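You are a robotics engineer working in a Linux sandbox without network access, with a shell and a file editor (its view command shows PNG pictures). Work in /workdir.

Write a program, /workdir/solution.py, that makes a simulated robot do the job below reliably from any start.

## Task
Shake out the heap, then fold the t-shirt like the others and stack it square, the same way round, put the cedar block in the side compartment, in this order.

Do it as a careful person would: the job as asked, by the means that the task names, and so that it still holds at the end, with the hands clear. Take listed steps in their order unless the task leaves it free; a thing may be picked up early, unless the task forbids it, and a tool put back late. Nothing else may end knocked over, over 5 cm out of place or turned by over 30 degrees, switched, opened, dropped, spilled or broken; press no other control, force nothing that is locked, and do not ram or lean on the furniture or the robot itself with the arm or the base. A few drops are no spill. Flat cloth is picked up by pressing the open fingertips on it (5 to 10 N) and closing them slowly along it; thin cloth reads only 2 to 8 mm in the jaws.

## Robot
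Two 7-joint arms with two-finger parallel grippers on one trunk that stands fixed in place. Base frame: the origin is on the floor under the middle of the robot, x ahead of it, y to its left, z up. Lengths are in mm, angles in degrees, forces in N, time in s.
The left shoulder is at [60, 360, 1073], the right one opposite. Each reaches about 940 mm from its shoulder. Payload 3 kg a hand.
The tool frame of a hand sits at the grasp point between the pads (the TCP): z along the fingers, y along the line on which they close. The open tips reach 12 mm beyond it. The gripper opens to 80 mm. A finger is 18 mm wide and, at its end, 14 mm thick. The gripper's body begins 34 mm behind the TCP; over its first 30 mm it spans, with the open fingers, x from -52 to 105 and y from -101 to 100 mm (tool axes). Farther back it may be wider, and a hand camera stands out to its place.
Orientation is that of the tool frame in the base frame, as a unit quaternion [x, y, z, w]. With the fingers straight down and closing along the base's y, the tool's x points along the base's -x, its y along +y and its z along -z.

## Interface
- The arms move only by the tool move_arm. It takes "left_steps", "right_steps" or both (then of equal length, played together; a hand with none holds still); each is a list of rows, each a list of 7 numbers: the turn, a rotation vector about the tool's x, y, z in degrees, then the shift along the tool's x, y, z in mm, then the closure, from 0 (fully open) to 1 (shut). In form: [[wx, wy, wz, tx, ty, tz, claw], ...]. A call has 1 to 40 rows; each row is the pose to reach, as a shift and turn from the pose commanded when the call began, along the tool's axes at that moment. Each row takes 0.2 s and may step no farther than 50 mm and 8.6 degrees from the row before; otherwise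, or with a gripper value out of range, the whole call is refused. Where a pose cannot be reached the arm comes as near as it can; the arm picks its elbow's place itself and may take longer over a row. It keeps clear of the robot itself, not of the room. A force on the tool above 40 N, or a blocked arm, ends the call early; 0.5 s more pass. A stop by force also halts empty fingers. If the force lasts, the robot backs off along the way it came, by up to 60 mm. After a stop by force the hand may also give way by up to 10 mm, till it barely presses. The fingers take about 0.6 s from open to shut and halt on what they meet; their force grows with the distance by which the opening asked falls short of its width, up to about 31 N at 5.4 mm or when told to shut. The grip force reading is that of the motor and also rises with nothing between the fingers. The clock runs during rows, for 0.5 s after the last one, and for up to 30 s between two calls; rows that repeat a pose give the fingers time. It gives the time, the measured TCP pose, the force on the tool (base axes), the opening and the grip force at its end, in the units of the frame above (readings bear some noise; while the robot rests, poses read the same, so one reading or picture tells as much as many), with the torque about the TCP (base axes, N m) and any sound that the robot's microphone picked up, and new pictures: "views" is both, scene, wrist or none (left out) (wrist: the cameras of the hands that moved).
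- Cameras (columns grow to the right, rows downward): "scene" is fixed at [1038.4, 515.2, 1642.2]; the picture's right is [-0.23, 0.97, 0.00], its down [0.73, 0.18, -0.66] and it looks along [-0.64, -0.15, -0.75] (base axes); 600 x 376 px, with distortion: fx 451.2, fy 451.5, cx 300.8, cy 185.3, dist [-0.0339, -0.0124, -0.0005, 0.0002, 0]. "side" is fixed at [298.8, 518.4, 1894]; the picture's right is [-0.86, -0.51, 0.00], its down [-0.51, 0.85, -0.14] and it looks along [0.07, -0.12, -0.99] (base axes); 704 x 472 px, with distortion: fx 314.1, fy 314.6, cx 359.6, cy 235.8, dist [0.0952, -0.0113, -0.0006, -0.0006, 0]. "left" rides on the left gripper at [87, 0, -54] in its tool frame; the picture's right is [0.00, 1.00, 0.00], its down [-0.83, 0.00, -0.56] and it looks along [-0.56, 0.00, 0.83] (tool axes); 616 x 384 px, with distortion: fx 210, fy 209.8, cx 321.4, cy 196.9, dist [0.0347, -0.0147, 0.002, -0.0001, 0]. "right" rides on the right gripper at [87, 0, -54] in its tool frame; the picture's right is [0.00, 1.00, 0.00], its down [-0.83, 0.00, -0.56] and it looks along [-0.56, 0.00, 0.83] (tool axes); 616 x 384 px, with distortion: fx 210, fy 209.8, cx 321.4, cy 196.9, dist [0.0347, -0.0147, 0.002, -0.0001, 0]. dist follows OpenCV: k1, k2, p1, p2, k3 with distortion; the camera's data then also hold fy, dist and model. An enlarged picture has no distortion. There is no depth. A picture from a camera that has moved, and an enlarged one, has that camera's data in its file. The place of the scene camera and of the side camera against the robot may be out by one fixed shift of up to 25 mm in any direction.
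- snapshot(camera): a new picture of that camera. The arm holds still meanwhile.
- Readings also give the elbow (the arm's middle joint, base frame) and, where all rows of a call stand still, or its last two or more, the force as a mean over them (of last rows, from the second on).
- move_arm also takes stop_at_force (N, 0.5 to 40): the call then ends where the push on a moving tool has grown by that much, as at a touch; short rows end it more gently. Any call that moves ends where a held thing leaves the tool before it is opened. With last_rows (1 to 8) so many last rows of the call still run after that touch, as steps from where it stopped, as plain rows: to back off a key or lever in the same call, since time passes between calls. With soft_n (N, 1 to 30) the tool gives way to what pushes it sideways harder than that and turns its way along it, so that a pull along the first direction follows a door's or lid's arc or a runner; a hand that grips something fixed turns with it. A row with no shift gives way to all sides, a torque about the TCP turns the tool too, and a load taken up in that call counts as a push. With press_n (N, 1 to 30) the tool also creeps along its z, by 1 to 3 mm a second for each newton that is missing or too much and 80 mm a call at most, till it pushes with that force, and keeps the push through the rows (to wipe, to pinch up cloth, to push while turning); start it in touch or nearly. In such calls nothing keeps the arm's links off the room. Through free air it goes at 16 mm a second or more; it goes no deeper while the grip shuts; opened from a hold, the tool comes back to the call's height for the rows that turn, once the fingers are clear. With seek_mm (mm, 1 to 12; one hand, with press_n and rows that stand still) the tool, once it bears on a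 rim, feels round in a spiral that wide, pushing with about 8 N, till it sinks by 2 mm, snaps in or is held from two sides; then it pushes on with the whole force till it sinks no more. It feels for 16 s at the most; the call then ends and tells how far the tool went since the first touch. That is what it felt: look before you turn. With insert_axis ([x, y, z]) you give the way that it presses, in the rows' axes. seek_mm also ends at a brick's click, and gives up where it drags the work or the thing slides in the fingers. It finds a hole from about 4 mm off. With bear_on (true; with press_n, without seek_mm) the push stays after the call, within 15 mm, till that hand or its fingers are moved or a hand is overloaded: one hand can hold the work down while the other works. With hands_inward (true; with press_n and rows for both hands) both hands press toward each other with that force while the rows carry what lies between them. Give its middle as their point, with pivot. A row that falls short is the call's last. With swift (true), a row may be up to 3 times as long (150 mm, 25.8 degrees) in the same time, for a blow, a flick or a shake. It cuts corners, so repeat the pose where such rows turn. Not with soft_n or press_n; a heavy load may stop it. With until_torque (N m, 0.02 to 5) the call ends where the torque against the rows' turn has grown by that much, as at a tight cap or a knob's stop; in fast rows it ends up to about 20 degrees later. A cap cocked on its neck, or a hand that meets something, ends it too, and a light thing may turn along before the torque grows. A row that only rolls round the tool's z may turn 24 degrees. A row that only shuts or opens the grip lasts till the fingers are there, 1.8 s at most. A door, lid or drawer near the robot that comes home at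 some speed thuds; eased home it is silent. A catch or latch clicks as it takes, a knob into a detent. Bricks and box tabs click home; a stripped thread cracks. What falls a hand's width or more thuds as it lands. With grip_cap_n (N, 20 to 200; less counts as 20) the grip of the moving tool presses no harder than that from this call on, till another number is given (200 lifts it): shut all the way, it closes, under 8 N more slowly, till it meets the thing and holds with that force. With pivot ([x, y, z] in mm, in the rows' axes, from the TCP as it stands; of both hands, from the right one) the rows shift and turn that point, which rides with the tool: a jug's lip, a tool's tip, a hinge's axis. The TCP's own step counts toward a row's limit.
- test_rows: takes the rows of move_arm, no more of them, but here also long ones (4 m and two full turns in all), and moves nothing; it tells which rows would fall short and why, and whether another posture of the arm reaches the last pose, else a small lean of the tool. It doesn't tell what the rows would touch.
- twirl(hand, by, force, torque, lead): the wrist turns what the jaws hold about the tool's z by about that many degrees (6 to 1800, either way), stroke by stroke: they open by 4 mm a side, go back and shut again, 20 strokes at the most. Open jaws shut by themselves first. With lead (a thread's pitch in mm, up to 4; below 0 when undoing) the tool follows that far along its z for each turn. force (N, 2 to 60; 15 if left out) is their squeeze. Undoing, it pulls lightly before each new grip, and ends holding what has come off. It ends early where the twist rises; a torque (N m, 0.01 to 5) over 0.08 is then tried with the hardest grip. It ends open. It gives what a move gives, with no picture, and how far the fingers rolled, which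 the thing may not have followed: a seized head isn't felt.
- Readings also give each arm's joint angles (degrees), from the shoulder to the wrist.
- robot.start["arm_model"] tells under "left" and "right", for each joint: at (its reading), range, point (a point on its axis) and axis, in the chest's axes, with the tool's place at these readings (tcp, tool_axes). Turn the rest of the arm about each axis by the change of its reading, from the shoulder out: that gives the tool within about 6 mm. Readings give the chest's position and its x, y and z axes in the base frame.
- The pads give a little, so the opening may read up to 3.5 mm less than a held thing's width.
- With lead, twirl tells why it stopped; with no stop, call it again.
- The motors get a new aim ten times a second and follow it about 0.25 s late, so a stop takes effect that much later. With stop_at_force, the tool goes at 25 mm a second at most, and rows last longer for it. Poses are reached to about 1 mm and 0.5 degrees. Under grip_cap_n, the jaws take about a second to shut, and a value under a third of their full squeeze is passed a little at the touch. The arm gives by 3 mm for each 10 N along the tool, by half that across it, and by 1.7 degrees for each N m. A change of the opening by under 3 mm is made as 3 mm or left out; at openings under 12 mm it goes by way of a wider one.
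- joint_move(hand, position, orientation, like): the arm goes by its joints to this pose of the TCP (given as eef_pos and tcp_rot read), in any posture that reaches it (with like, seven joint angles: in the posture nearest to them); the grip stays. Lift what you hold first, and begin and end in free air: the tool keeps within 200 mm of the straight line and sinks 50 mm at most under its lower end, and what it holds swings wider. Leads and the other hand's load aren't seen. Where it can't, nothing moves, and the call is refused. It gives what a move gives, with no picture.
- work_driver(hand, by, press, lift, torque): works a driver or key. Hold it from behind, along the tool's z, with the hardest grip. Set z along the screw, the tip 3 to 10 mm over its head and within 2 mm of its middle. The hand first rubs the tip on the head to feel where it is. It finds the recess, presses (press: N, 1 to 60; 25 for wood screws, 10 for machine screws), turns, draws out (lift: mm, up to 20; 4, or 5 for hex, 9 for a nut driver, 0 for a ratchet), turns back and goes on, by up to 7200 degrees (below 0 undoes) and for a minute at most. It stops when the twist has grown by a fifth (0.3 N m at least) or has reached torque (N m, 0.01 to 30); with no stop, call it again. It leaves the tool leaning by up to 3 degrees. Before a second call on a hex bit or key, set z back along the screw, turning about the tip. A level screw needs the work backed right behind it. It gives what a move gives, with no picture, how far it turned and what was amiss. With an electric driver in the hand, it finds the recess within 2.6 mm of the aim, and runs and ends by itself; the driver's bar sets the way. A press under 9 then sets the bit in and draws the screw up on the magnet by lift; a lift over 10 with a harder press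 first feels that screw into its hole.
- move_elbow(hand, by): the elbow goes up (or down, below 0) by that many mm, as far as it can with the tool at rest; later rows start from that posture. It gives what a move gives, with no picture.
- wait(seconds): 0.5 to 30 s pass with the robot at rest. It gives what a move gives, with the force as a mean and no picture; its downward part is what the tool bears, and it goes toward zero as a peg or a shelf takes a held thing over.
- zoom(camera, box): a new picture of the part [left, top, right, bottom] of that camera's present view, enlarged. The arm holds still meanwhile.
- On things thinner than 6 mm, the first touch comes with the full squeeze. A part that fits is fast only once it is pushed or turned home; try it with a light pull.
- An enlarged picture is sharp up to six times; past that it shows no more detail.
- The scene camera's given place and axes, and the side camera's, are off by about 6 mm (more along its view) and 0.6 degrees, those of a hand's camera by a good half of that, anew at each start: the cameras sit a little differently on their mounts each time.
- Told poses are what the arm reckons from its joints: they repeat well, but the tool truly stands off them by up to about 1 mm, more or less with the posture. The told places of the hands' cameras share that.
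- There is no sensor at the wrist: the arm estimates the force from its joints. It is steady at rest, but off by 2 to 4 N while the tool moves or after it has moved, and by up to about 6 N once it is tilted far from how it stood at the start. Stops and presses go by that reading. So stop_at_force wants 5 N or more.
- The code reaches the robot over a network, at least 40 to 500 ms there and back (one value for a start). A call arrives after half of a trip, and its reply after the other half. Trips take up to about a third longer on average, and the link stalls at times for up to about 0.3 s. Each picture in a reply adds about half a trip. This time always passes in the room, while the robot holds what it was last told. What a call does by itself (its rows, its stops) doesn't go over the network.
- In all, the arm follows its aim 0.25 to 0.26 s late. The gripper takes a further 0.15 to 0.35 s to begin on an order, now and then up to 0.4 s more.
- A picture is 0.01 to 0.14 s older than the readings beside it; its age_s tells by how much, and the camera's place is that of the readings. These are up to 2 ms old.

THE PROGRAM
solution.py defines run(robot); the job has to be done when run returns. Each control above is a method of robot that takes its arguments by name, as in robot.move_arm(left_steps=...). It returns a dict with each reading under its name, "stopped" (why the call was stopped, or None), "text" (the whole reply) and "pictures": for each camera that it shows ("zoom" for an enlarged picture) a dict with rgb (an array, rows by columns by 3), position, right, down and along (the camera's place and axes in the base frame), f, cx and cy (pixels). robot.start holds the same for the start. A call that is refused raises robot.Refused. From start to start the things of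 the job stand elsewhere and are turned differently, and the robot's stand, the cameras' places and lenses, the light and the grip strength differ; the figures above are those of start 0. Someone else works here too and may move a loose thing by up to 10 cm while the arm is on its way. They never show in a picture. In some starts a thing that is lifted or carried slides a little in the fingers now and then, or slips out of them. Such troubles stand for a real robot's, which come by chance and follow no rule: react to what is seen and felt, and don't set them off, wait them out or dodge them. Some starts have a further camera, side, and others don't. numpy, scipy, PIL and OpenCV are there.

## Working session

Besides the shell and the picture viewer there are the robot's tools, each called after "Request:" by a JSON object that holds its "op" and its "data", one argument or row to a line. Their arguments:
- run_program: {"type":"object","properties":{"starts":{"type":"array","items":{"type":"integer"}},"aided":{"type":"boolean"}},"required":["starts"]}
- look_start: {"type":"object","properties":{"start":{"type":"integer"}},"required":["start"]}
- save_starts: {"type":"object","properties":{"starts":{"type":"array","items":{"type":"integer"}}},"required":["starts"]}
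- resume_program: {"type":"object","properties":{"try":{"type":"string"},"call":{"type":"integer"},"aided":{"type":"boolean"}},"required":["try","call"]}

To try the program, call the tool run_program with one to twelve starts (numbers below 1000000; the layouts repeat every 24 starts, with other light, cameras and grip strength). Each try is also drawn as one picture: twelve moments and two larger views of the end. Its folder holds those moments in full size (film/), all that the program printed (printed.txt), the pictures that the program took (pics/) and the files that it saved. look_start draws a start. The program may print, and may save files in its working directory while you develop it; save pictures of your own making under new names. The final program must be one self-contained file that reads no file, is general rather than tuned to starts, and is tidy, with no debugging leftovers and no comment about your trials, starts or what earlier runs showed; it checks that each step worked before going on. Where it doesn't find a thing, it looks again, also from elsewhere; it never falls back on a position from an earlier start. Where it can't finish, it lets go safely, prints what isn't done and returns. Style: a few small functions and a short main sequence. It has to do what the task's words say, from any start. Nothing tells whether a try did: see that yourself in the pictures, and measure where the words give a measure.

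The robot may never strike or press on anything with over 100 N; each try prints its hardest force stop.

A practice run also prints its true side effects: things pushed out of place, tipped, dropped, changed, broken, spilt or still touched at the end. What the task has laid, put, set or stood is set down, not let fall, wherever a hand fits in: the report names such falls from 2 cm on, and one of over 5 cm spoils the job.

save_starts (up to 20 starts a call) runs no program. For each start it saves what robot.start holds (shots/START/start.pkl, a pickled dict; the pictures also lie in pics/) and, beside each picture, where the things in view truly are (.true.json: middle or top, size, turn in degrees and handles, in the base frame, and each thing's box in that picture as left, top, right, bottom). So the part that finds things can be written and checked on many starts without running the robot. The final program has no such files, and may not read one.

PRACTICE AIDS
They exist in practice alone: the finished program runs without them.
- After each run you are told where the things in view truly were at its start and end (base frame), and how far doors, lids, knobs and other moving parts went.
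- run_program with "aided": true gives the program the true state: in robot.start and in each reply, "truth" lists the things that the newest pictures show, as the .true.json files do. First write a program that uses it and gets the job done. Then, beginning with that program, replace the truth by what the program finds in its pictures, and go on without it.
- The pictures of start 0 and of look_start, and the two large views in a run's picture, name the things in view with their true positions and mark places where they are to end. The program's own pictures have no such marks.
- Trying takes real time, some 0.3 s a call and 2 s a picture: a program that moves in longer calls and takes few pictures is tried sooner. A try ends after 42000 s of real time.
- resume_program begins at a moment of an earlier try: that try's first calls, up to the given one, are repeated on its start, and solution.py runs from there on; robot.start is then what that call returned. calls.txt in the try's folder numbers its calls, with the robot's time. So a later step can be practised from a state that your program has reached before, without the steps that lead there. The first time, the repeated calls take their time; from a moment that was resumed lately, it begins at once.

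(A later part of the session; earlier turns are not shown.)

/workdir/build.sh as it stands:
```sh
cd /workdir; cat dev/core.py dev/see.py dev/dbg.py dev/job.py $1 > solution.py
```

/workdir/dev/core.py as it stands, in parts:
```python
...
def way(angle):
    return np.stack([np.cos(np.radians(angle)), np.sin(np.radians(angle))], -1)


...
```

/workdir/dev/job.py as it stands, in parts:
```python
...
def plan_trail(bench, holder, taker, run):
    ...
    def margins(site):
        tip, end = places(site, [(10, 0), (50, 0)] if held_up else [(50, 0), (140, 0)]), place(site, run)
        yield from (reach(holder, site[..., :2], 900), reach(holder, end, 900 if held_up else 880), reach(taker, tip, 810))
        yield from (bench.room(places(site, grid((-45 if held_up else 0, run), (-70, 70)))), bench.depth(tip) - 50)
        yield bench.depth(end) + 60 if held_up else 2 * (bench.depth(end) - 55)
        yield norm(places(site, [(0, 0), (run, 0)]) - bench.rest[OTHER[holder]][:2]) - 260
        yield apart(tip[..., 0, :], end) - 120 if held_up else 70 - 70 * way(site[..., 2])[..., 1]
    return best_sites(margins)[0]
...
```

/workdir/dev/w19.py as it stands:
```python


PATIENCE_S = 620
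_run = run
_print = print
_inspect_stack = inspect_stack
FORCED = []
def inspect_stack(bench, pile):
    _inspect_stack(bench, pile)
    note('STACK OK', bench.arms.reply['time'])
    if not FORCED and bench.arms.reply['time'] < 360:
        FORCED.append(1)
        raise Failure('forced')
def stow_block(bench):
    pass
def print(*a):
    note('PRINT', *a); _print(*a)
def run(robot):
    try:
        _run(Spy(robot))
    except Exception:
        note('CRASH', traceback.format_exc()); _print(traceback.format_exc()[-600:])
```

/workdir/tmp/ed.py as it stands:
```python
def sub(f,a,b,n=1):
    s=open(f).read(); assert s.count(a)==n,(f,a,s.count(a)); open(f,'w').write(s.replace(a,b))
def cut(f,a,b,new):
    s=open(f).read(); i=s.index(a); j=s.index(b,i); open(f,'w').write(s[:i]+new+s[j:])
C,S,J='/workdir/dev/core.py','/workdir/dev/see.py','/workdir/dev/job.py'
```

View /workdir/tmp/a.png

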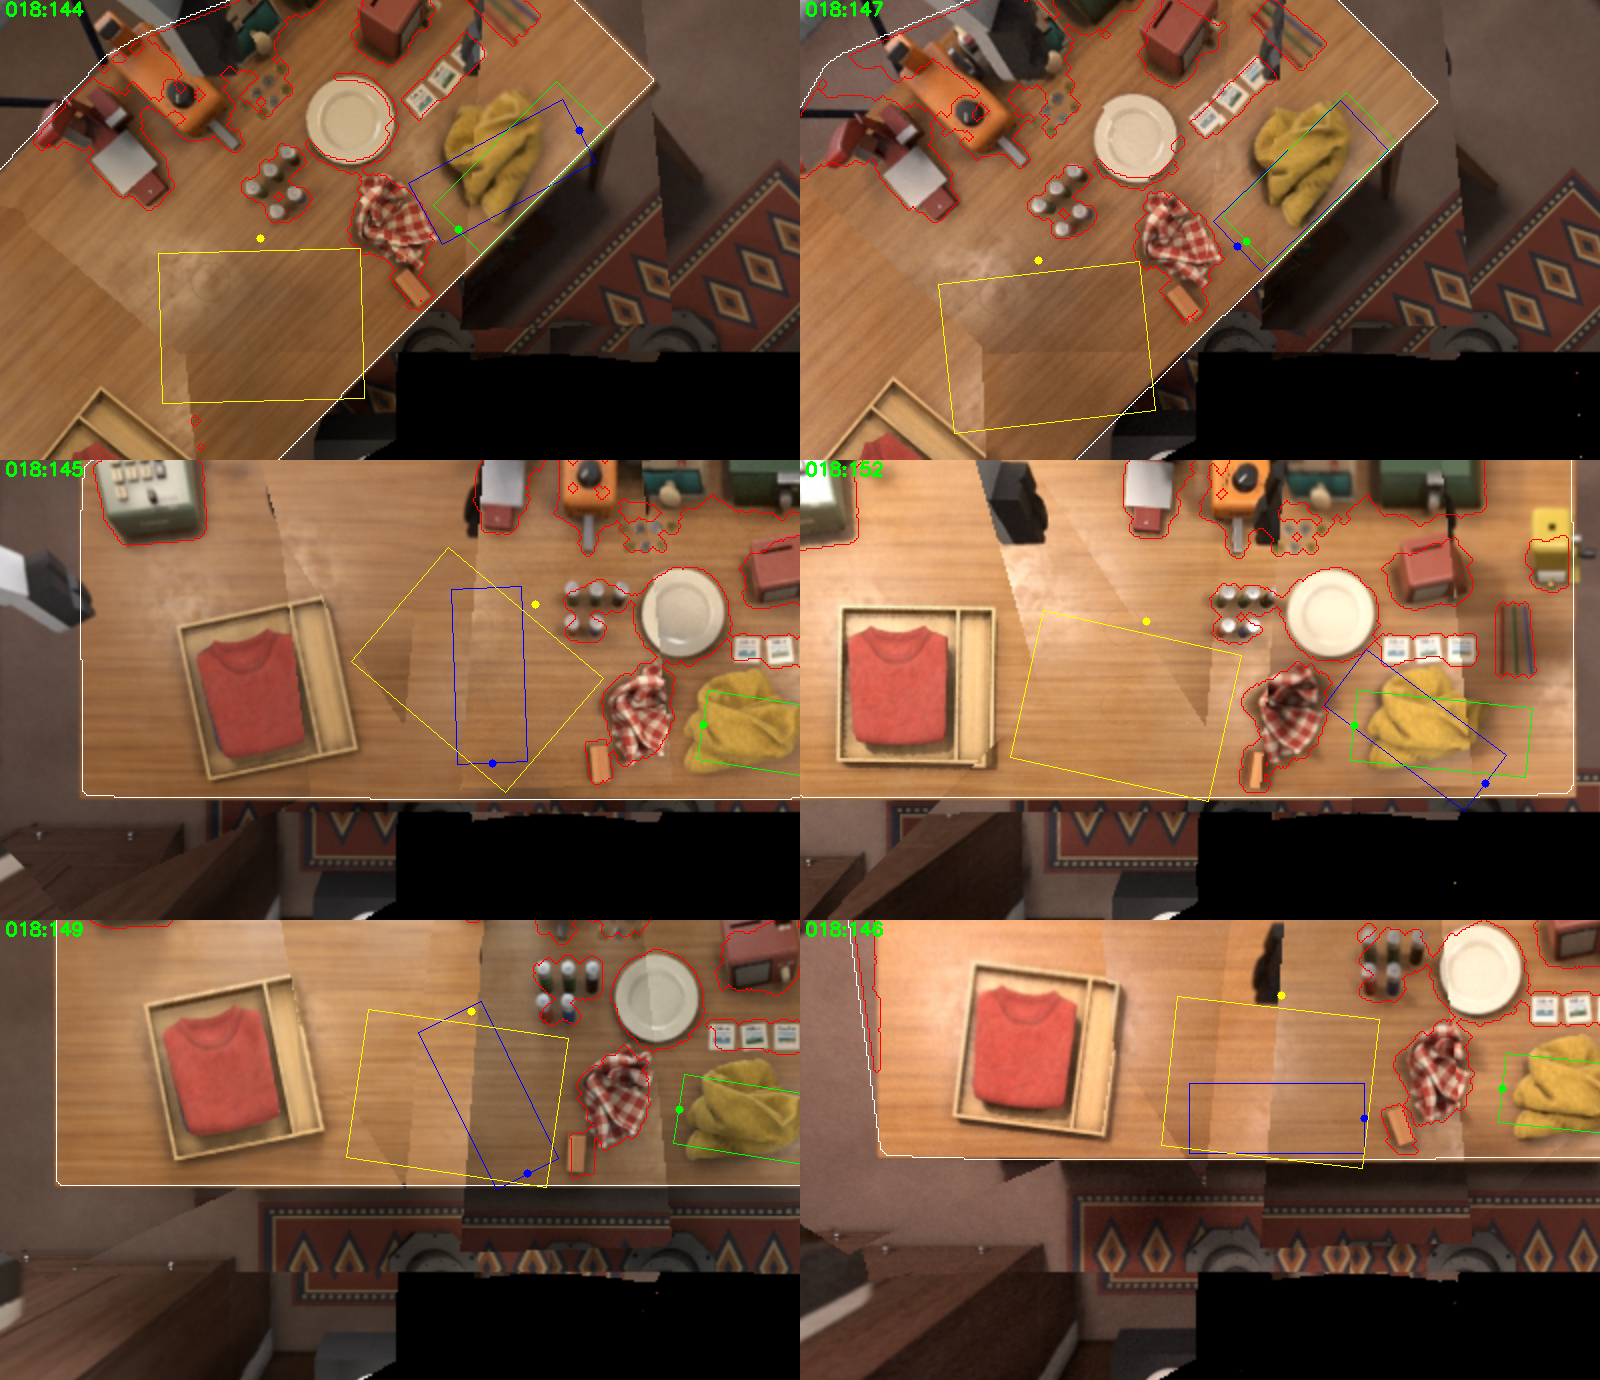

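```bash
cd /workdir && python3 - <<'E'
exec(open('/workdir/tmp/ed.py').read())
sub(J,"70 - 70 * way(site[..., 2])[..., 1]","55 - 70 * way(site[..., 2])[..., 1]")
E
sh build.sh dev/w19.py && python3 tmp/pm.py 018:144 018:147 018:152 018:146 2>&1 | tail -30; timeout 500 python3 tmp/fk2.py 97 96 2>&1 | tail -8; for f in core see job; do cp dev/$f.py dev/${f}_019.py; done
```

```text
018:144
    site [588.4 193.1 -42.8] [174  -3  30   3   4  15 131 103]
    site [621.3 184.4 -45. ] [118  18  13  23  19  23 759 104]
    site [ 603.2  578.9 -178.4] [ 76 -11  71   0  19 109 245  -7  -6]
018:147
    site [587.9 223.8 -46.4] [165  18  21  19  26  31 139 106]
    site [597.3 206.7 -45. ] [119  33  20  36  23  37 716 105]
    site [559.2 622.9 186.4] [ 67 -32  54  -7  14  97 213 -19 -10]
018:152
    site [ 429.2 -264.4   50.9] [146 193  43   5   7 382  22   1]
    site [547.8  -9.8 -95.7] [221  73 139  60  80  70 619 125]
    site [ 757.9  407.3 -192.7] [138  40 135  20  49 186 107  33  24]
018:146
    site [615.4  -1.6  35.8] [237  26   9  17   6 488 141  14]
    site [ 744.5 -304.9  -96. ] [213 169 131  64  76  80 685 125]
    site [928.6 137.8 173.6] [ 24  14 262  27  39 179  56 120  12]
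flat 0.8 [ 447.9  567.3 -274.2]
neck [ 464.3  776.2 -274.2] [582.  350.9] 193 [-205.    43.1] [34.]
strip [646.4 105.2  45. ] neck [226.   0.] 0 [[-89, -89, -89, -89, -89, -89, -89], [89, 89, 89, 89, 89, 89, 89]]
  [ 108  184 -153] -13 [  2  99  99  99  99  99  -6  12  -5 -13  37]
stack [-113.4  -94.1] [111.8  92.4] [225.1 186.5] misfit 4 bulge 2 [[-92, -92, -92, -92, -92], [90, 90, 90, 90, 90]]
collar 0
STACK OK 188.00000000000003
route ('left', array([133.5, 755.3, 410.5]), 5)
```

Request:
{"op": "run_program", "data": {
  "starts": [168,169,170,171,172,173,176,177,178,179,181,183],
  "aided": true
}}

```text
start 168: the program ran to its end; ended at 554 s after 215 calls; force stops 0; side effects: child tee on the floor; picture: runs/019_start168/film.png
truly, at the start (base frame, mm): yellow t-shirt middle [767.0, 113.0, 806.0], its own corners (two of the hem, then the upper outer ends) [[751.0, 103.0, 781.0], [817.0, 93.0, 781.0], [859.0, 88.0, 785.0], [668.0, 107.0, 781.0]], the middle of its top edge [857.0, 41.0, 781.0], 24% lying open; cedar block middle [512.0, 281.0, 791.0], turned -50.0 degrees; side compartment top [172.0, 808.0, 785.0], turned -39.0 degrees; checked napkin middle [638.0, 330.0, 803.0], its own corners [[724.0, 372.0, 807.0], [702.0, 295.0, 796.0], [684.0, 267.0, 794.0], [559.0, 309.0, 780.0]], 25% lying open; battery middle [658.0, 530.0, 805.0], turned -3.0 degrees
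truly, at the end (base frame, mm): yellow t-shirt middle [524.0, 170.0, 25.0], its own corners (two of the hem, then the upper outer ends) [[622.0, 205.0, 32.0], [513.0, 95.0, 2.0], [375.0, 224.0, 2.0], [633.0, 5.0, 4.0]], the middle of its top edge [590.0, 165.0, 2.0], 23% lying open; cedar block middle [512.0, 281.0, 791.0], turned -50.0 degrees; side compartment top [172.0, 808.0, 785.0], turned -39.0 degrees; folded t-shirt middle [58.0, 894.0, 816.0], turned -38.0 degrees; folded t-shirt middle [57.0, 902.0, 795.0], turned -41.0 degrees; linen tray middle [84.0, 880.0, 791.0], turned -39.0 degrees
truly, parts that move: sorting table right drawer slides from 0 (shut) to 288 (open) mm: 0 at the start, 0 to 0 on the way, 0 at the end; viewer switch turns from 0 (shut) to 60 (open) degrees: 0 at the start, 0 to 0 on the way, 0 at the end; viewer contact arm turns from 0 (shut) to 100 (open) degrees: 100 at the start, 100 to 100 on the way, 100 at the end; sorting table middle drawer slides from 0 (shut) to 288 (open) mm: 0 at the start, 0 to 0 on the way, 0 at the end; hole punch lever turns from 0 (shut) to 40 (open) degrees: -0 at the start, -0 to -0 on the way, -0 at the end; number wheel turns from 0 (shut) to 270 (open) degrees: 0 at the start, 0 to 0 on the way, 0 at the end; coin counter switch slides from 0 (shut) to 25 (open) mm: 0 at the start, 0 to 0 on the way, 0 at the end
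Beginning the shirt again: the shirt does not lie flat.
Beginning the shirt again: both hem corners came up together.
Beginning the shirt again: the shirt does not lie flat.
Beginning the shirt again: the shirt is not where it was.
Beginning the shirt again: no yellow shirt is to be seen.
Beginning the shirt again: no yellow shirt is to be seen.
Beginning the shirt again: no yellow shirt is to be seen.
Beginning the shirt again: no yellow shirt is to be seen.
Beginning the shirt again: no yellow shirt is to be seen.
The t-shirt is not folded and stacked neatly: no yellow shirt is to be seen.

start 169: the program ran to its end; ended at 797 s after 307 calls; force stops 0; side effects: none; picture: runs/019_start169/film.png
truly, at the start (base frame, mm): yellow t-shirt middle [552.0, -377.0, 806.0], its own corners (two of the hem, then the upper outer ends) [[535.0, -369.0, 781.0], [565.0, -429.0, 781.0], [584.0, -467.0, 785.0], [492.0, -299.0, 781.0]], the middle of its top edge [544.0, -492.0, 781.0], 24% lying open; cedar block middle [478.0, -95.0, 791.0], turned -85.0 degrees; side compartment top [649.0, 459.0, 785.0], turned -78.0 degrees; checked napkin middle [585.0, -167.0, 803.0], its own corners [[675.0, -199.0, 807.0], [605.0, -238.0, 796.0], [573.0, -245.0, 794.0], [514.0, -127.0, 780.0]], 25% lying open; photo slide middle [700.0, -390.0, 781.0], turned -91.0 degrees; photo slide middle [700.0, -455.0, 781.0], turned -84.0 degrees; photo slide middle [700.0, -520.0, 781.0], turned -90.0 degrees; coin saucer middle [770.0, -260.0, 789.0], turned 90.0 degrees; viewer switch middle [800.0, -511.0, 816.0], turned to 0.0 degrees (shut 0.0, open 60.0); battery middle [740.0, -85.0, 805.0], turned 161.0 degrees; slide viewer middle [843.0, -463.0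, 827.0], turned -79.0 degrees
truly, at the end (base frame, mm): yellow t-shirt middle [606.0, 596.0, 844.0], its own corners (two of the hem, then the upper outer ends) [[683.0, 659.0, 839.0], [667.0, 584.0, 828.0], [686.0, 608.0, 843.0], [669.0, 565.0, 858.0]], the middle of its top edge [713.0, 628.0, 828.0], 27% lying open; cedar block middle [478.0, -95.0, 791.0], turned -85.0 degrees; side compartment top [646.0, 459.0, 785.0], turned -78.0 degrees; folded t-shirt middle [613.0, 596.0, 816.0], turned -77.0 degrees; folded t-shirt middle [616.0, 604.0, 795.0], turned -79.0 degrees; viewer contact arm middle [894.0, -495.0, 903.0], turned to 100.0 degrees (shut 0.0, open 100.0); linen tray middle [623.0, 570.0, 791.0], turned -78.0 degrees; photo slide middle [700.0, -390.0, 781.0], turned -91.0 degrees; viewer switch middle [800.0, -511.0, 816.0], turned to 0.0 degrees (shut 0.0, open 60.0); slide viewer middle [843.0, -463.0, 827.0], turned -79.0 degrees; photo slide middle [700.0, -455.0, 781.0], turned -84.0 degrees; photo slide middle [700.0, -520.0, 781.0], turned -90.0 degrees; coin saucer middle [770.0, -260.0, 789.0], turned 90.0 degrees; repeat switch middle [946.0, 776.0, 842.0], slid to 0.0 (shut 0.0, open 30.0); blunt pencil middle [725.0, -600.0, 783.0], turned -90.0 degrees
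truly, parts that move: viewer switch turns from 0 (shut) to 60 (open) degrees: 0 at the start, 0 to 0 on the way, 0 at the end; viewer contact arm turns from 0 (shut) to 100 (open) degrees: 100 at the start, 100 to 100 on the way, 100 at the end; repeat switch slides from 0 (shut) to 30 (open) mm: 0 at the start, 0 to 0 on the way, 0 at the end; shavings drawer slides from 0 (shut) to 45 (open) mm: 0 at the start, 0 to 0 on the way, 0 at the end; desk stapler lever turns from 0 (shut) to 36 (open) degrees: -0 at the start, -0 to -0 on the way, -0 at the end; number wheel turns from 0 (shut) to 270 (open) degrees: 0 at the start, 0 to 0 on the way, 0 at the end; staple hatch turns from 0 (shut) to 100 (open) degrees: -0 at the start, -0 to -0 on the way, -0 at the end; adding machine plus key slides from 0 (shut) to 4 (open) mm: -0 at the start, -0 to -0 on the way, -0 at the end
Beginning the shirt again: forced.
Beginning the shirt again: both hem corners came up together.
Beginning the shirt again: both hem corners came up together.
The t-shirt is not folded and stacked neatly: the folded shirt does not sit square on the pile.

start 170: the program ran to its end; ended at 668 s after 273 calls; force stops 0; side effects: none; picture: runs/019_start170/film.png
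truly, at the start (base frame, mm): yellow t-shirt middle [734.0, -437.0, 806.0], its own corners (two of the hem, then the upper outer ends) [[717.0, -430.0, 781.0], [747.0, -489.0, 781.0], [766.0, -527.0, 785.0], [673.0, -360.0, 781.0]], the middle of its top edge [726.0, -552.0, 781.0], 24% lying open; cedar block middle [667.0, -100.0, 791.0], turned -70.0 degrees; side compartment top [799.0, 507.0, 785.0], turned -97.0 degrees; sorting table middle drawer middle [811.0, 100.0, 683.0], slid to 0.0 (shut 0.0, open 288.0); battery middle [940.0, -40.0, 805.0], turned -48.0 degrees; checked napkin middle [785.0, -168.0, 803.0], its own corners [[875.0, -199.0, 807.0], [804.0, -238.0, 796.0], [773.0, -245.0, 794.0], [714.0, -127.0, 780.0]], 25% lying open
truly, at the end (base frame, mm): yellow t-shirt middle [705.0, 197.0, 787.0], its own corners (two of the hem, then the upper outer ends) [[851.0, 27.0, 782.0], [567.0, -29.0, 763.0], [787.0, 197.0, 781.0], [838.0, 379.0, 785.0]], the middle of its top edge [616.0, 386.0, 782.0], 61% lying open; cedar block middle [667.0, -100.0, 791.0], turned -70.0 degrees; side compartment top [799.0, 507.0, 785.0], turned -97.0 degrees; folded t-shirt middle [811.0, 649.0, 816.0], turned -96.0 degrees; folded t-shirt middle [818.0, 655.0, 795.0], turned -99.0 degrees; linen tray middle [813.0, 619.0, 791.0], turned -97.0 degrees
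truly, parts that move: sorting table middle drawer slides from 0 (shut) to 288 (open) mm: 0 at the start, 0 to 0 on the way, 0 at the end; viewer switch turns from 0 (shut) to 60 (open) degrees: 0 at the start, 0 to 0 on the way, 0 at the end; viewer contact arm turns from 0 (shut) to 100 (open) degrees: 100 at the start, 100 to 100 on the way, 100 at the end; shavings drawer slides from 0 (shut) to 45 (open) mm: 0 at the start, 0 to 0 on the way, 0 at the end; sharpener crank turns from 0 (shut) to 360 (open) degrees: 0 at the start, 0 to 0 on the way, 0 at the end; number wheel turns from 0 (shut) to 270 (open) degrees: 0 at the start, 0 to 0 on the way, 0 at the end; desk stapler lever turns from 0 (shut) to 36 (open) degrees: -0 at the start, -0 to -0 on the way, -0 at the end; staple hatch turns from 0 (shut) to 100 (open) degrees: -0 at the start, -0 to -0 on the way, -0 at the end
Beginning the shirt again: the sides are not folded evenly.
Beginning the shirt again: both hem corners came up together.
Beginning the shirt again: both hem corners came up together.
Beginning the shirt again: the shirt does not lie flat.
The t-shirt is not folded and stacked neatly: the shirt does not lie flat.

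start 171: the program ran to its end; ended at 835 s after 325 calls; force stops 0; side effects: none; picture: runs/019_start171/film.png
truly, at the start (base frame, mm): yellow t-shirt middle [762.0, 104.0, 806.0], its own corners (two of the hem, then the upper outer ends) [[745.0, 96.0, 781.0], [809.0, 78.0, 781.0], [849.0, 66.0, 785.0], [664.0, 112.0, 781.0]], the middle of its top edge [841.0, 20.0, 781.0], 24% lying open; cedar block middle [480.0, 340.0, 791.0], turned -51.0 degrees; side compartment top [187.0, 825.0, 785.0], turned -40.0 degrees; battery middle [622.0, 566.0, 805.0], turned -3.0 degrees; sorting table middle drawer middle [432.0, 574.0, 683.0], slid to 0.0 (shut 0.0, open 288.0); checked napkin middle [603.0, 366.0, 803.0], its own corners [[689.0, 407.0, 807.0], [666.0, 330.0, 796.0], [649.0, 302.0, 794.0], [524.0, 344.0, 780.0]], 25% lying open; battery middle [654.0, 534.0, 805.0], turned -154.0 degrees; rechargeable battery middle [665.0, 608.0, 805.0], turned -26.0 degrees; rechargeable battery middle [697.0, 576.0, 805.0], turned -135.0 degrees
truly, at the end (base frame, mm): yellow t-shirt middle [650.0, 138.0, 748.0], its own corners (two of the hem, then the upper outer ends) [[624.0, 91.0, 614.0], [656.0, 35.0, 565.0], [639.0, 161.0, 781.0], [765.0, 181.0, 796.0]], the middle of its top edge [752.0, 228.0, 791.0], 26% lying open; cedar block middle [479.0, 338.0, 791.0], turned -52.0 degrees; side compartment top [186.0, 825.0, 785.0], turned -40.0 degrees; folded t-shirt middle [77.0, 912.0, 816.0], turned -39.0 degrees; folded t-shirt middle [74.0, 921.0, 795.0], turned -41.0 degrees; linen tray middle [100.0, 897.0, 791.0], turned -40.0 degrees; repeat switch middle [192.0, 1288.0, 842.0], slid to 0.0 (shut 0.0, open 30.0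)
truly, parts that move: sorting table middle drawer slides from 0 (shut) to 288 (open) mm: 0 at the start, 0 to 0 on the way, 0 at the end; repeat switch slides from 0 (shut) to 30 (open) mm: 0 at the start, 0 to 0 on the way, 0 at the end; sorting table right drawer slides from 0 (shut) to 288 (open) mm: 0 at the start, 0 to 0 on the way, 0 at the end; viewer switch turns from 0 (shut) to 60 (open) degrees: 0 at the start, 0 to 0 on the way, 0 at the end; viewer contact arm turns from 0 (shut) to 100 (open) degrees: 100 at the start, 100 to 100 on the way, 100 at the end; shavings drawer slides from 0 (shut) to 45 (open) mm: 0 at the start, 0 to 0 on the way, 0 at the end; desk stapler lever turns from 0 (shut) to 36 (open) degrees: -0 at the start, -0 to -0 on the way, -0 at the end; staple hatch turns from 0 (shut) to 100 (open) degrees: -0 at the start, -0 to -0 on the way, -0 at the end
Beginning the shirt again: stopped in row 4 (left hand): the held thing left the tool; the commanded pose is now the measured one.
Beginning the shirt again: the folded shirt does not sit square on the pile.
Beginning the shirt again: the hem does not lie flat.
The t-shirt is not folded and stacked neatly: stopped in row 1 (right hand): the arm was blocked; the commanded pose is now the measured one.

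start 172: the program ran to its end; ended at 634 s after 235 calls; force stops 0; side effects: none; picture: runs/019_start172/film.png
truly, at the start (base frame, mm): yellow t-shirt middle [658.0, -478.0, 806.0], its own corners (two of the hem, then the upper outer ends) [[640.0, -472.0, 781.0], [677.0, -528.0, 781.0], [700.0, -563.0, 785.0], [589.0, -408.0, 781.0]], the middle of its top edge [664.0, -593.0, 781.0], 24% lying open; cedar block middle [607.0, -148.0, 791.0], turned -85.0 degrees; side compartment top [812.0, 462.0, 785.0], turned -76.0 degrees; checked napkin middle [735.0, -218.0, 803.0], its own corners [[825.0, -249.0, 807.0], [754.0, -288.0, 796.0], [723.0, -295.0, 794.0], [664.0, -177.0, 780.0]], 25% lying open; sorting table middle drawer middle [761.0, 50.0, 683.0], slid to 0.0 (shut 0.0, open 288.0); photo slide middle [850.0, -440.0, 781.0], turned -91.0 degrees
truly, at the end (base frame, mm): yellow t-shirt middle [659.0, 159.0, 787.0], its own corners (two of the hem, then the upper outer ends) [[556.0, -52.0, 818.0], [760.0, 61.0, 781.0], [623.0, 397.0, 785.0], [846.0, 65.0, 786.0]], the middle of its top edge [745.0, 303.0, 782.0], 58% lying open; cedar block middle [607.0, -148.0, 791.0], turned -85.0 degrees; side compartment top [812.0, 463.0, 785.0], turned -75.0 degrees; folded t-shirt middle [771.0, 599.0, 816.0], turned -74.0 degrees; folded t-shirt middle [775.0, 607.0, 795.0], turned -77.0 degrees; linen tray middle [783.0, 572.0, 791.0], turned -75.0 degrees; checked napkin middle [736.0, -223.0, 803.0], its own corners [[839.0, -236.0, 808.0], [758.0, -291.0, 794.0], [719.0, -304.0, 792.0], [661.0, -179.0, 780.0]], 28% lying open; photo slide middle [850.0, -440.0, 781.0], turned -91.0 degrees
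truly, parts that move: sorting table middle drawer slides from 0 (shut) to 288 (open) mm: 0 at the start, 0 to 0 on the way, 0 at the end; viewer switch turns from 0 (shut) to 60 (open) degrees: 0 at the start, 0 to 0 on the way, 0 at the end; shavings drawer slides from 0 (shut) to 45 (open) mm: 0 at the start, 0 to 0 on the way, 0 at the end; sharpener crank turns from 0 (shut) to 360 (open) degrees: 0 at the start, 0 to 0 on the way, 0 at the end; viewer contact arm turns from 0 (shut) to 100 (open) degrees: 100 at the start, 100 to 100 on the way, 100 at the end; number wheel turns from 0 (shut) to 270 (open) degrees: 0 at the start, 0 to 0 on the way, 0 at the end; desk stapler lever turns from 0 (shut) to 36 (open) degrees: -0 at the start, -0 to -0 on the way, -0 at the end; repeat switch slides from 0 (shut) to 30 (open) mm: 0 at the start, 0 to 0 on the way, 0 at the end
Beginning the shirt again: the folded shirt does not sit square on the pile.
Beginning the shirt again: the fingers caught no cloth.
The t-shirt is not folded and stacked neatly: both hem corners came up together.

start 173: the program ran to its end; ended at 640 s after 262 calls; force stops 0; side effects: none; picture: runs/019_start173/film.png
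truly, at the start (base frame, mm): yellow t-shirt middle [692.0, -383.0, 806.0], its own corners (two of the hem, then the upper outer ends) [[675.0, -374.0, 781.0], [702.0, -435.0, 781.0], [719.0, -474.0, 785.0], [636.0, -302.0, 781.0]], the middle of its top edge [678.0, -497.0, 781.0], 24% lying open; cedar block middle [615.0, -51.0, 791.0], turned -93.0 degrees; side compartment top [801.0, 523.0, 785.0], turned -79.0 degrees; checked napkin middle [735.0, -117.0, 803.0], its own corners [[825.0, -149.0, 808.0], [754.0, -188.0, 796.0], [723.0, -195.0, 795.0], [665.0, -76.0, 780.0]], 25% lying open
truly, at the end (base frame, mm): yellow t-shirt middle [679.0, 202.0, 785.0], its own corners (two of the hem, then the upper outer ends) [[842.0, 3.0, 782.0], [931.0, 296.0, 791.0], [635.0, 455.0, 793.0], [566.0, 14.0, 805.0]], the middle of its top edge [539.0, 240.0, 765.0], 82% lying open; cedar block middle [615.0, -51.0, 791.0], turned -93.0 degrees; side compartment top [801.0, 523.0, 785.0], turned -79.0 degrees; folded t-shirt middle [769.0, 662.0, 816.0], turned -78.0 degrees; folded t-shirt middle [773.0, 669.0, 795.0], turned -80.0 degrees; linen tray middle [780.0, 634.0, 791.0], turned -79.0 degrees; photo slide middle [850.0, -405.0, 781.0], turned -84.0 degrees; photo slide middle [850.0, -340.0, 781.0], turned -91.0 degrees; photo slide middle [850.0, -470.0, 781.0], turned -90.0 degrees
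truly, parts that move: viewer switch turns from 0 (shut) to 60 (open) degrees: 0 at the start, 0 to 0 on the way, 0 at the end; viewer contact arm turns from 0 (shut) to 100 (open) degrees: 100 at the start, 100 to 100 on the way, 100 at the end; shavings drawer slides from 0 (shut) to 45 (open) mm: 0 at the start, 0 to 0 on the way, 0 at the end; number wheel turns from 0 (shut) to 270 (open) degrees: 0 at the start, 0 to 0 on the way, 0 at the end; desk stapler lever turns from 0 (shut) to 36 (open) degrees: -0 at the start, -0 to -0 on the way, -0 at the end; staple hatch turns from 0 (shut) to 100 (open) degrees: -0 at the start, -0 to -0 on the way, -0 at the end
Beginning the shirt again: both hem corners came up together.
Beginning the shirt again: the shirt lies the wrong way round.
Beginning the shirt again: the shirt does not lie flat.
Beginning the shirt again: the shirt does not lie flat.
The t-shirt is not folded and stacked neatly: the collar does not show.

start 176: the program ran to its end; ended at 729 s after 275 calls; force stops 0; side effects: none; picture: runs/019_start176/film.png
truly, at the start (base frame, mm): yellow t-shirt middle [555.0, -140.0, 806.0], its own corners (two of the hem, then the upper outer ends) [[538.0, -132.0, 781.0], [570.0, -191.0, 781.0], [590.0, -228.0, 785.0], [492.0, -64.0, 781.0]], the middle of its top edge [552.0, -255.0, 781.0], 24% lying open; cedar block middle [466.0, 190.0, 791.0], turned -98.0 degrees; side compartment top [625.0, 755.0, 785.0], turned -91.0 degrees; checked napkin middle [585.0, 132.0, 803.0], its own corners [[675.0, 101.0, 807.0], [604.0, 62.0, 796.0], [573.0, 55.0, 794.0], [514.0, 173.0, 780.0]], 25% lying open; photo slide middle [700.0, -90.0, 781.0], turned -91.0 degrees;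 coin saucer middle [770.0, 40.0, 789.0], turned 90.0 degrees; photo slide middle [700.0, -155.0, 781.0], turned -84.0 degrees; battery middle [740.0, 215.0, 805.0], turned 161.0 degrees; battery middle [800.0, 170.0, 805.0], turned -157.0 degrees; photo slide middle [700.0, -220.0, 781.0], turned -90.0 degrees; battery middle [740.0, 260.0, 805.0], turned -48.0 degrees; rechargeable battery middle [800.0, 215.0, 805.0], turned -180.0 degrees; viewer switch middle [800.0, -212.0, 816.0], turned to 0.0 degrees (shut 0.0, open 60.0); slide viewer middle [843.0, -163.0, 827.0], turned -79.0 degrees; viewer contact arm middle [894.0, -195.0, 903.0], turned to 100.0 degrees (shut 0.0, open 100.0); rechargeable battery middle [800.0, 260.0, 805.0], turned -71.0 degrees
truly, at the end (base frame, mm): yellow t-shirt middle [561.0, 425.0, 785.0], its own corners (two of the hem, then the upper outer ends) [[449.0, 656.0, 783.0], [738.0, 623.0, 782.0], [691.0, 317.0, 782.0], [462.0, 338.0, 800.0]], the middle of its top edge [521.0, 241.0, 782.0], 85% lying open; cedar block middle [466.0, 190.0, 791.0], turned -98.0 degrees; side compartment top [626.0, 761.0, 785.0], turned -91.0 degrees; folded t-shirt middle [623.0, 904.0, 816.0], turned -90.0 degrees; folded t-shirt middle [629.0, 911.0, 795.0], turned -92.0 degrees; linen tray middle [628.0, 874.0, 791.0], turned -91.0 degrees; sharpener crank middle [870.0, -456.0, 838.0], turned to 0.0 degrees (shut 0.0, open 360.0); blunt pencil middle [725.0, -352.0, 783.0], turned -84.0 degrees; viewer contact arm middle [894.0, -195.0, 903.0], turned to 100.0 degrees (shut 0.0, open 100.0); blunt pencil middle [725.0, -326.0, 783.0], turned -87.0 degrees; blunt pencil middle [725.0, -300.0, 783.0], turned -90.0 degrees; shavings drawer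 middle [863.0, -400.0, 799.0], slid to 0.0 (shut 0.0, open 45.0); viewer switch middle [800.0, -212.0, 816.0], turned to 0.0 degrees (shut 0.0, open 60.0); photo slide middle [700.0, -220.0, 781.0], turned -90.0 degrees
truly, parts that move: viewer switch turns from 0 (shut) to 60 (open) degrees: 0 at the start, 0 to 0 on the way, 0 at the end; viewer contact arm turns from 0 (shut) to 100 (open) degrees: 100 at the start, 100 to 100 on the way, 100 at the end; sharpener crank turns from 0 (shut) to 360 (open) degrees: 0 at the start, 0 to 0 on the way, 0 at the end; shavings drawer slides from 0 (shut) to 45 (open) mm: 0 at the start, 0 to 0 on the way, 0 at the end; desk stapler lever turns from 0 (shut) to 36 (open) degrees: -0 at the start, -0 to -0 on the way, -0 at the end
Beginning the shirt again: a finger came down on something hard.
Beginning the shirt again: both hem corners came up together.
Beginning the shirt again: the shirt does not lie flat.
The t-shirt is not folded and stacked neatly: the shirt lies the wrong way round.

start 177: the program ran to its end; ended at 660 s after 274 calls; force stops 0; side effects: none; picture: runs/019_start177/film.png
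truly, at the start (base frame, mm): yellow t-shirt middle [678.0, -366.0, 806.0], its own corners (two of the hem, then the upper outer ends) [[662.0, -356.0, 781.0], [684.0, -419.0, 781.0], [699.0, -458.0, 785.0], [627.0, -281.0, 781.0]], the middle of its top edge [657.0, -479.0, 781.0], 24% lying open; cedar block middle [640.0, -46.0, 791.0], turned -100.0 degrees; side compartment top [757.0, 539.0, 785.0], turned -81.0 degrees; checked napkin middle [735.0, -117.0, 803.0], its own corners [[825.0, -149.0, 807.0], [755.0, -188.0, 796.0], [723.0, -195.0, 794.0], [664.0, -77.0, 780.0]], 25% lying open; photo slide middle [850.0, -340.0, 781.0], turned -91.0 degrees; photo slide middle [850.0, -405.0, 781.0], turned -84.0 degrees; sorting table middle drawer middle [761.0, 150.0, 683.0], slid to 0.0 (shut 0.0, open 288.0); sorting table right drawer middle [761.0, -356.0, 683.0], slid to 0.0 (shut 0.0, open 288.0)
truly, at the end (base frame, mm): yellow t-shirt middle [685.0, 298.0, 791.0], its own corners (two of the hem, then the upper outer ends) [[635.0, 276.0, 782.0], [547.0, 150.0, 781.0], [596.0, 407.0, 794.0], [757.0, 302.0, 781.0]], the middle of its top edge [838.0, 346.0, 807.0], 46% lying open; cedar block middle [640.0, -46.0, 791.0], turned -100.0 degrees; side compartment top [755.0, 536.0, 785.0], turned -81.0 degrees; folded t-shirt middle [729.0, 675.0, 816.0], turned -80.0 degrees; folded t-shirt middle [733.0, 682.0, 795.0], turned -83.0 degrees; linen tray middle [737.0, 648.0, 791.0], turned -81.0 degrees; photo slide middle [850.0, -405.0, 781.0], turned -84.0 degrees; photo slide middle [850.0, -340.0, 781.0], turned -91.0 degrees; photo slide middle [850.0, -470.0, 781.0], turned -90.0 degrees
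truly, parts that move: sorting table middle drawer slides from 0 (shut) to 288 (open) mm: 0 at the start, 0 to 0 on the way, 0 at the end; sorting table right drawer slides from 0 (shut) to 288 (open) mm: 0 at the start, 0 to 0 on the way, 0 at the end; viewer switch turns from 0 (shut) to 60 (open) degrees: 0 at the start, 0 to 0 on the way, 0 at the end; viewer contact arm turns from 0 (shut) to 100 (open) degrees: 100 at the start, 100 to 100 on the way, 100 at the end; shavings drawer slides from 0 (shut) to 45 (open) mm: 0 at the start, 0 to 0 on the way, 0 at the end; sharpener crank turns from 0 (shut) to 360 (open) degrees: 0 at the start, 0 to 0 on the way, 0 at the end; number wheel turns from 0 (shut) to 270 (open) degrees: 0 at the start, 0 to 0 on the way, 0 at the end; desk stapler lever turns from 0 (shut) to 36 (open) degrees: -0 at the start, -0 to -0 on the way, -0 at the end
Beginning the shirt again: the collar does not show.
Beginning the shirt again: the shirt does not lie flat.
Beginning the shirt again: the shirt does not lie flat.
The t-shirt is not folded and stacked neatly: the shirt does not lie flat.

start 178: the program ran to its end; ended at 650 s after 244 calls; force stops 0; side effects: none; picture: runs/019_start178/film.png
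truly, at the start (base frame, mm): yellow t-shirt middle [661.0, -453.0, 806.0], its own corners (two of the hem, then the upper outer ends) [[643.0, -446.0, 781.0], [677.0, -504.0, 781.0], [699.0, -540.0, 785.0], [594.0, -380.0, 781.0]], the middle of its top edge [661.0, -568.0, 781.0], 24% lying open; cedar block middle [637.0, -141.0, 791.0], turned -85.0 degrees; side compartment top [745.0, 441.0, 785.0], turned -99.0 degrees; checked napkin middle [735.0, -218.0, 803.0], its own corners [[825.0, -249.0, 807.0], [754.0, -288.0, 796.0], [723.0, -295.0, 794.0], [664.0, -177.0, 780.0]], 25% lying open; photo slide middle [850.0, -440.0, 781.0], turned -91.0 degrees
truly, at the end (base frame, mm): yellow t-shirt middle [649.0, 197.0, 787.0], its own corners (two of the hem, then the upper outer ends) [[557.0, -39.0, 804.0], [798.0, 109.0, 783.0], [691.0, 398.0, 785.0], [771.0, 112.0, 781.0]], the middle of its top edge [704.0, 340.0, 782.0], 51% lying open; cedar block middle [637.0, -141.0, 791.0], turned -85.0 degrees; side compartment top [745.0, 441.0, 785.0], turned -99.0 degrees; folded t-shirt middle [762.0, 582.0, 816.0], turned -98.0 degrees; folded t-shirt middle [769.0, 587.0, 795.0], turned -101.0 degrees; linen tray middle [763.0, 552.0, 791.0], turned -99.0 degrees; checked napkin middle [735.0, -218.0, 803.0], its own corners [[825.0, -249.0, 807.0], [754.0, -288.0, 796.0], [723.0, -295.0, 794.0], [664.0, -177.0, 780.0]], 25% lying open; photo slide middle [850.0, -440.0, 781.0], turned -91.0 degrees; photo slide middle [850.0, -505.0, 781.0], turned -84.0 degrees
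truly, parts that move: viewer switch turns from 0 (shut) to 60 (open) degrees: 0 at the start, 0 to 0 on the way, 0 at the end; shavings drawer slides from 0 (shut) to 45 (open) mm: 0 at the start, 0 to 0 on the way, 0 at the end; sharpener crank turns from 0 (shut) to 360 (open) degrees: 0 at the start, 0 to 0 on the way, 0 at the end; viewer contact arm turns from 0 (shut) to 100 (open) degrees: 100 at the start, 100 to 100 on the way, 100 at the end; number wheel turns from 0 (shut) to 270 (open) degrees: 0 at the start, 0 to 0 on the way, 0 at the end
Beginning the shirt again: the shirt does not lie flat.
Beginning the shirt again: the shirt lies the wrong way round.
Beginning the shirt again: the shirt does not lie flat.
Beginning the shirt again: the shirt does not lie flat.
The t-shirt is not folded and stacked neatly: the shirt does not lie flat.

start 179: the program ran to its end; ended at 687 s after 279 calls; force stops 0; side effects: none; picture: runs/019_start179/film.png
truly, at the start (base frame, mm): yellow t-shirt middle [637.0, -725.0, 806.0], its own corners (two of the hem, then the upper outer ends) [[620.0, -716.0, 781.0], [647.0, -777.0, 781.0], [664.0, -816.0, 785.0], [581.0, -644.0, 781.0]], the middle of its top edge [623.0, -839.0, 781.0], 24% lying open; cedar block middle [565.0, -395.0, 791.0], turned -82.0 degrees; side compartment top [701.0, 216.0, 785.0], turned -84.0 degrees; checked napkin middle [685.0, -467.0, 803.0], its own corners [[775.0, -499.0, 807.0], [705.0, -538.0, 796.0], [673.0, -545.0, 794.0], [614.0, -427.0, 780.0]], 25% lying open
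truly, at the end (base frame, mm): yellow t-shirt middle [669.0, 375.0, 840.0], its own corners (two of the hem, then the upper outer ends) [[728.0, 429.0, 836.0], [741.0, 326.0, 832.0], [727.0, 413.0, 839.0], [738.0, 348.0, 848.0]], the middle of its top edge [786.0, 385.0, 828.0], 29% lying open; cedar block middle [565.0, -395.0, 791.0], turned -82.0 degrees; side compartment top [703.0, 224.0, 785.0], turned -84.0 degrees; folded t-shirt middle [684.0, 366.0, 816.0], turned -83.0 degrees; folded t-shirt middle [689.0, 372.0, 795.0], turned -86.0 degrees; linen tray middle [692.0, 336.0, 791.0], turned -84.0 degrees; checked napkin middle [685.0, -467.0, 803.0], its own corners [[775.0, -499.0, 807.0], [705.0, -538.0, 796.0], [673.0, -545.0, 794.0], [614.0, -427.0, 780.0]], 25% lying open; battery middle [840.0, -385.0, 805.0], turned 161.0 degrees; battery middle [840.0, -340.0, 805.0], turned -48.0 degrees; rechargeable battery middle [900.0, -385.0, 805.0], turned -180.0 degrees; battery middle [900.0, -430.0, 805.0], turned -157.0 degrees; rechargeable battery middle [900.0, -340.0, 805.0], turned -71.0 degrees
truly, parts that move: viewer switch turns from 0 (shut) to 60 (open) degrees: 0 at the start, 0 to 0 on the way, 0 at the end; viewer contact arm turns from 0 (shut) to 100 (open) degrees: 100 at the start, 100 to 100 on the way, 100 at the end; number wheel turns from 0 (shut) to 270 (open) degrees: 0 at the start, 0 to 0 on the way, 0 at the end; repeat switch slides from 0 (shut) to 30 (open) mm: 0 at the start, 0 to 0 on the way, 0 at the end; desk stapler lever turns from 0 (shut) to 36 (open) degrees: -0 at the start, -0 to -0 on the way, -0 at the end; adding machine plus key slides from 0 (shut) to 4 (open) mm: -0 at the start, -0 to -0 on the way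, -0 at the end; adding machine zero key slides from 0 (shut) to 4 (open) mm: -0 at the start, -0 to -0 on the way, -0 at the end; adding machine three key slides from 0 (shut) to 4 (open) mm: -0 at the start, -0 to -0 on the way, -0 at the end
Beginning the shirt again: the folded shirt does not sit square on the pile.
Beginning the shirt again: both hem corners came up together.

start 181: the program ran to its end; ended at 649 s after 294 calls; force stops 0; side effects: none; picture: runs/019_start181/film.png
truly, at the start (base frame, mm): yellow t-shirt middle [542.0, -75.0, 806.0], its own corners (two of the hem, then the upper outer ends) [[524.0, -67.0, 781.0], [555.0, -126.0, 781.0], [575.0, -164.0, 785.0], [480.0, 3.0, 781.0]], the middle of its top edge [536.0, -189.0, 781.0], 24% lying open; cedar block middle [461.0, 201.0, 791.0], turned -98.0 degrees; side compartment top [598.0, 818.0, 785.0], turned -106.0 degrees; viewer contact arm middle [894.0, -195.0, 903.0], turned to 100.0 degrees (shut 0.0, open 100.0); photo slide middle [700.0, -90.0, 781.0], turned -91.0 degrees; checked napkin middle [585.0, 132.0, 803.0], its own corners [[675.0, 101.0, 807.0], [604.0, 62.0, 796.0], [573.0, 55.0, 794.0], [514.0, 173.0, 780.0]], 25% lying open; photo slide middle [700.0, -155.0, 781.0], turned -84.0 degrees; viewer switch middle [800.0, -212.0, 816.0], turned to 0.0 degrees (shut 0.0, open 60.0); slide viewer middle [843.0, -163.0, 827.0], turned -79.0 degrees; photo slide middle [700.0, -220.0, 781.0], turned -90.0 degrees; coin saucer middle [770.0, 40.0, 789.0], turned 90.0 degrees; battery middle [740.0, 260.0, 805.0], turned -48.0 degrees; battery middle [740.0, 215.0, 805.0], turned 161.0 degrees; blunt pencil middle [725.0, -300.0, 783.0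], turned -90.0 degrees; blunt pencil middle [725.0, -326.0, 783.0], turned -87.0 degrees
truly, at the end (base frame, mm): yellow t-shirt middle [481.0, 478.0, 791.0], its own corners (two of the hem, then the upper outer ends) [[641.0, 395.0, 782.0], [556.0, 626.0, 782.0], [464.0, 663.0, 783.0], [396.0, 237.0, 773.0]], the middle of its top edge [478.0, 445.0, 782.0], 45% lying open; cedar block middle [461.0, 201.0, 791.0], turned -98.0 degrees; side compartment top [598.0, 821.0, 785.0], turned -107.0 degrees; folded t-shirt middle [634.0, 959.0, 816.0], turned -106.0 degrees; folded t-shirt middle [641.0, 963.0, 795.0], turned -108.0 degrees; linen tray middle [630.0, 929.0, 791.0], turned -107.0 degrees; sharpener crank middle [870.0, -456.0, 838.0], turned to 0.0 degrees (shut 0.0, open 360.0); blunt pencil middle [725.0, -352.0, 783.0], turned -84.0 degrees; viewer contact arm middle [894.0, -195.0, 903.0], turned to 100.0 degrees (shut 0.0, open 100.0); blunt pencil middle [725.0, -326.0, 783.0], turned -87.0 degrees; blunt pencil middle [725.0, -300.0, 783.0], turned -90.0 degrees; shavings drawer middle [863.0, -400.0, 799.0], slid to 0.0 (shut 0.0, open 45.0); viewer switch middle [800.0, -212.0, 816.0], turned to 0.0 degrees (shut 0.0, open 60.0); photo slide middle [700.0, -220.0, 781.0], turned -90.0 degrees
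truly, parts that move: viewer contact arm turns from 0 (shut) to 100 (open) degrees: 100 at the start, 100 to 100 on the way, 100 at the end; viewer switch turns from 0 (shut) to 60 (open) degrees: 0 at the start, 0 to 0 on the way, 0 at the end; sharpener crank turns from 0 (shut) to 360 (open) degrees: 0 at the start, 0 to 0 on the way, 0 at the end; shavings drawer slides from 0 (shut) to 45 (open) mm: 0 at the start, 0 to 0 on the way, 0 at the end; desk stapler lever turns from 0 (shut) to 36 (open) degrees: -0 at the start, -0 to -0 on the way, -0 at the end; number wheel turns from 0 (shut) to 270 (open) degrees: 0 at the start, 0 to 0 on the way, 0 at the end; staple hatch turns from 0 (shut) to 100 (open) degrees: -0 at the start, -0 to -0 on the way, -0 at the end
Beginning the shirt again: stopped in row 4 (left hand): the held thing left the tool; the commanded pose is now the measured one.
Beginning the shirt again: an arm could not get where it was to go.
Beginning the shirt again: an arm could not get where it was to go.
Beginning the shirt again: the shirt does not lie flat.
The t-shirt is not folded and stacked neatly: both hem corners came up together.

start 183: the program ran to its end; ended at 392 s after 176 calls; force stops 0; side effects: none; picture: runs/019_start183/film.png
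truly, at the start (base frame, mm): yellow t-shirt middle [616.0, -556.0, 806.0], its own corners (two of the hem, then the upper outer ends) [[598.0, -551.0, 781.0], [636.0, -606.0, 781.0], [660.0, -640.0, 785.0], [545.0, -488.0, 781.0]], the middle of its top edge [625.0, -671.0, 781.0], 24% lying open; cedar block middle [593.0, -198.0, 791.0], turned -95.0 degrees; side compartment top [674.0, 369.0, 785.0], turned -101.0 degrees; checked napkin middle [685.0, -267.0, 803.0], its own corners [[775.0, -299.0, 807.0], [705.0, -338.0, 796.0], [673.0, -345.0, 794.0], [614.0, -227.0, 780.0]], 25% lying open
truly, at the end (base frame, mm): yellow t-shirt middle [694.0, 521.0, 843.0], its own corners (two of the hem, then the upper outer ends) [[791.0, 552.0, 835.0], [757.0, 476.0, 838.0], [736.0, 522.0, 830.0], [762.0, 487.0, 853.0]], the middle of its top edge [782.0, 489.0, 829.0], 26% lying open; cedar block middle [593.0, -198.0, 791.0], turned -95.0 degrees; side compartment top [673.0, 372.0, 785.0], turned -102.0 degrees; folded t-shirt middle [697.0, 513.0, 816.0], turned -100.0 degrees; folded t-shirt middle [703.0, 518.0, 795.0], turned -103.0 degrees; linen tray middle [696.0, 483.0, 791.0], turned -102.0 degrees; checked napkin middle [687.0, -305.0, 802.0], its own corners [[783.0, -361.0, 809.0], [708.0, -382.0, 793.0], [656.0, -386.0, 782.0], [622.0, -225.0, 780.0]], 32% lying open; photo slide middle [800.0, -490.0, 781.0], turned -91.0 degrees; coin saucer middle [870.0, -360.0, 789.0], turned 90.0 degrees; photo slide middle [800.0, -555.0, 781.0], turned -84.0 degrees
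truly, parts that move: viewer switch turns from 0 (shut) to 60 (open) degrees: 0 at the start, 0 to 0 on the way, 0 at the end; shavings drawer slides from 0 (shut) to 45 (open) mm: 0 at the start, 0 to 0 on the way, 0 at the end; sharpener crank turns from 0 (shut) to 360 (open) degrees: 0 at the start, 0 to 0 on the way, 0 at the end; viewer contact arm turns from 0 (shut) to 100 (open) degrees: 100 at the start, 100 to 100 on the way, 100 at the end; number wheel turns from 0 (shut) to 270 (open) degrees: 0 at the start, 0 to 0 on the way, 0 at the end; desk stapler lever turns from 0 (shut) to 36 (open) degrees: -0 at the start, -0 to -0 on the way, -0 at the end
Beginning the shirt again: both hem corners came up together.
```

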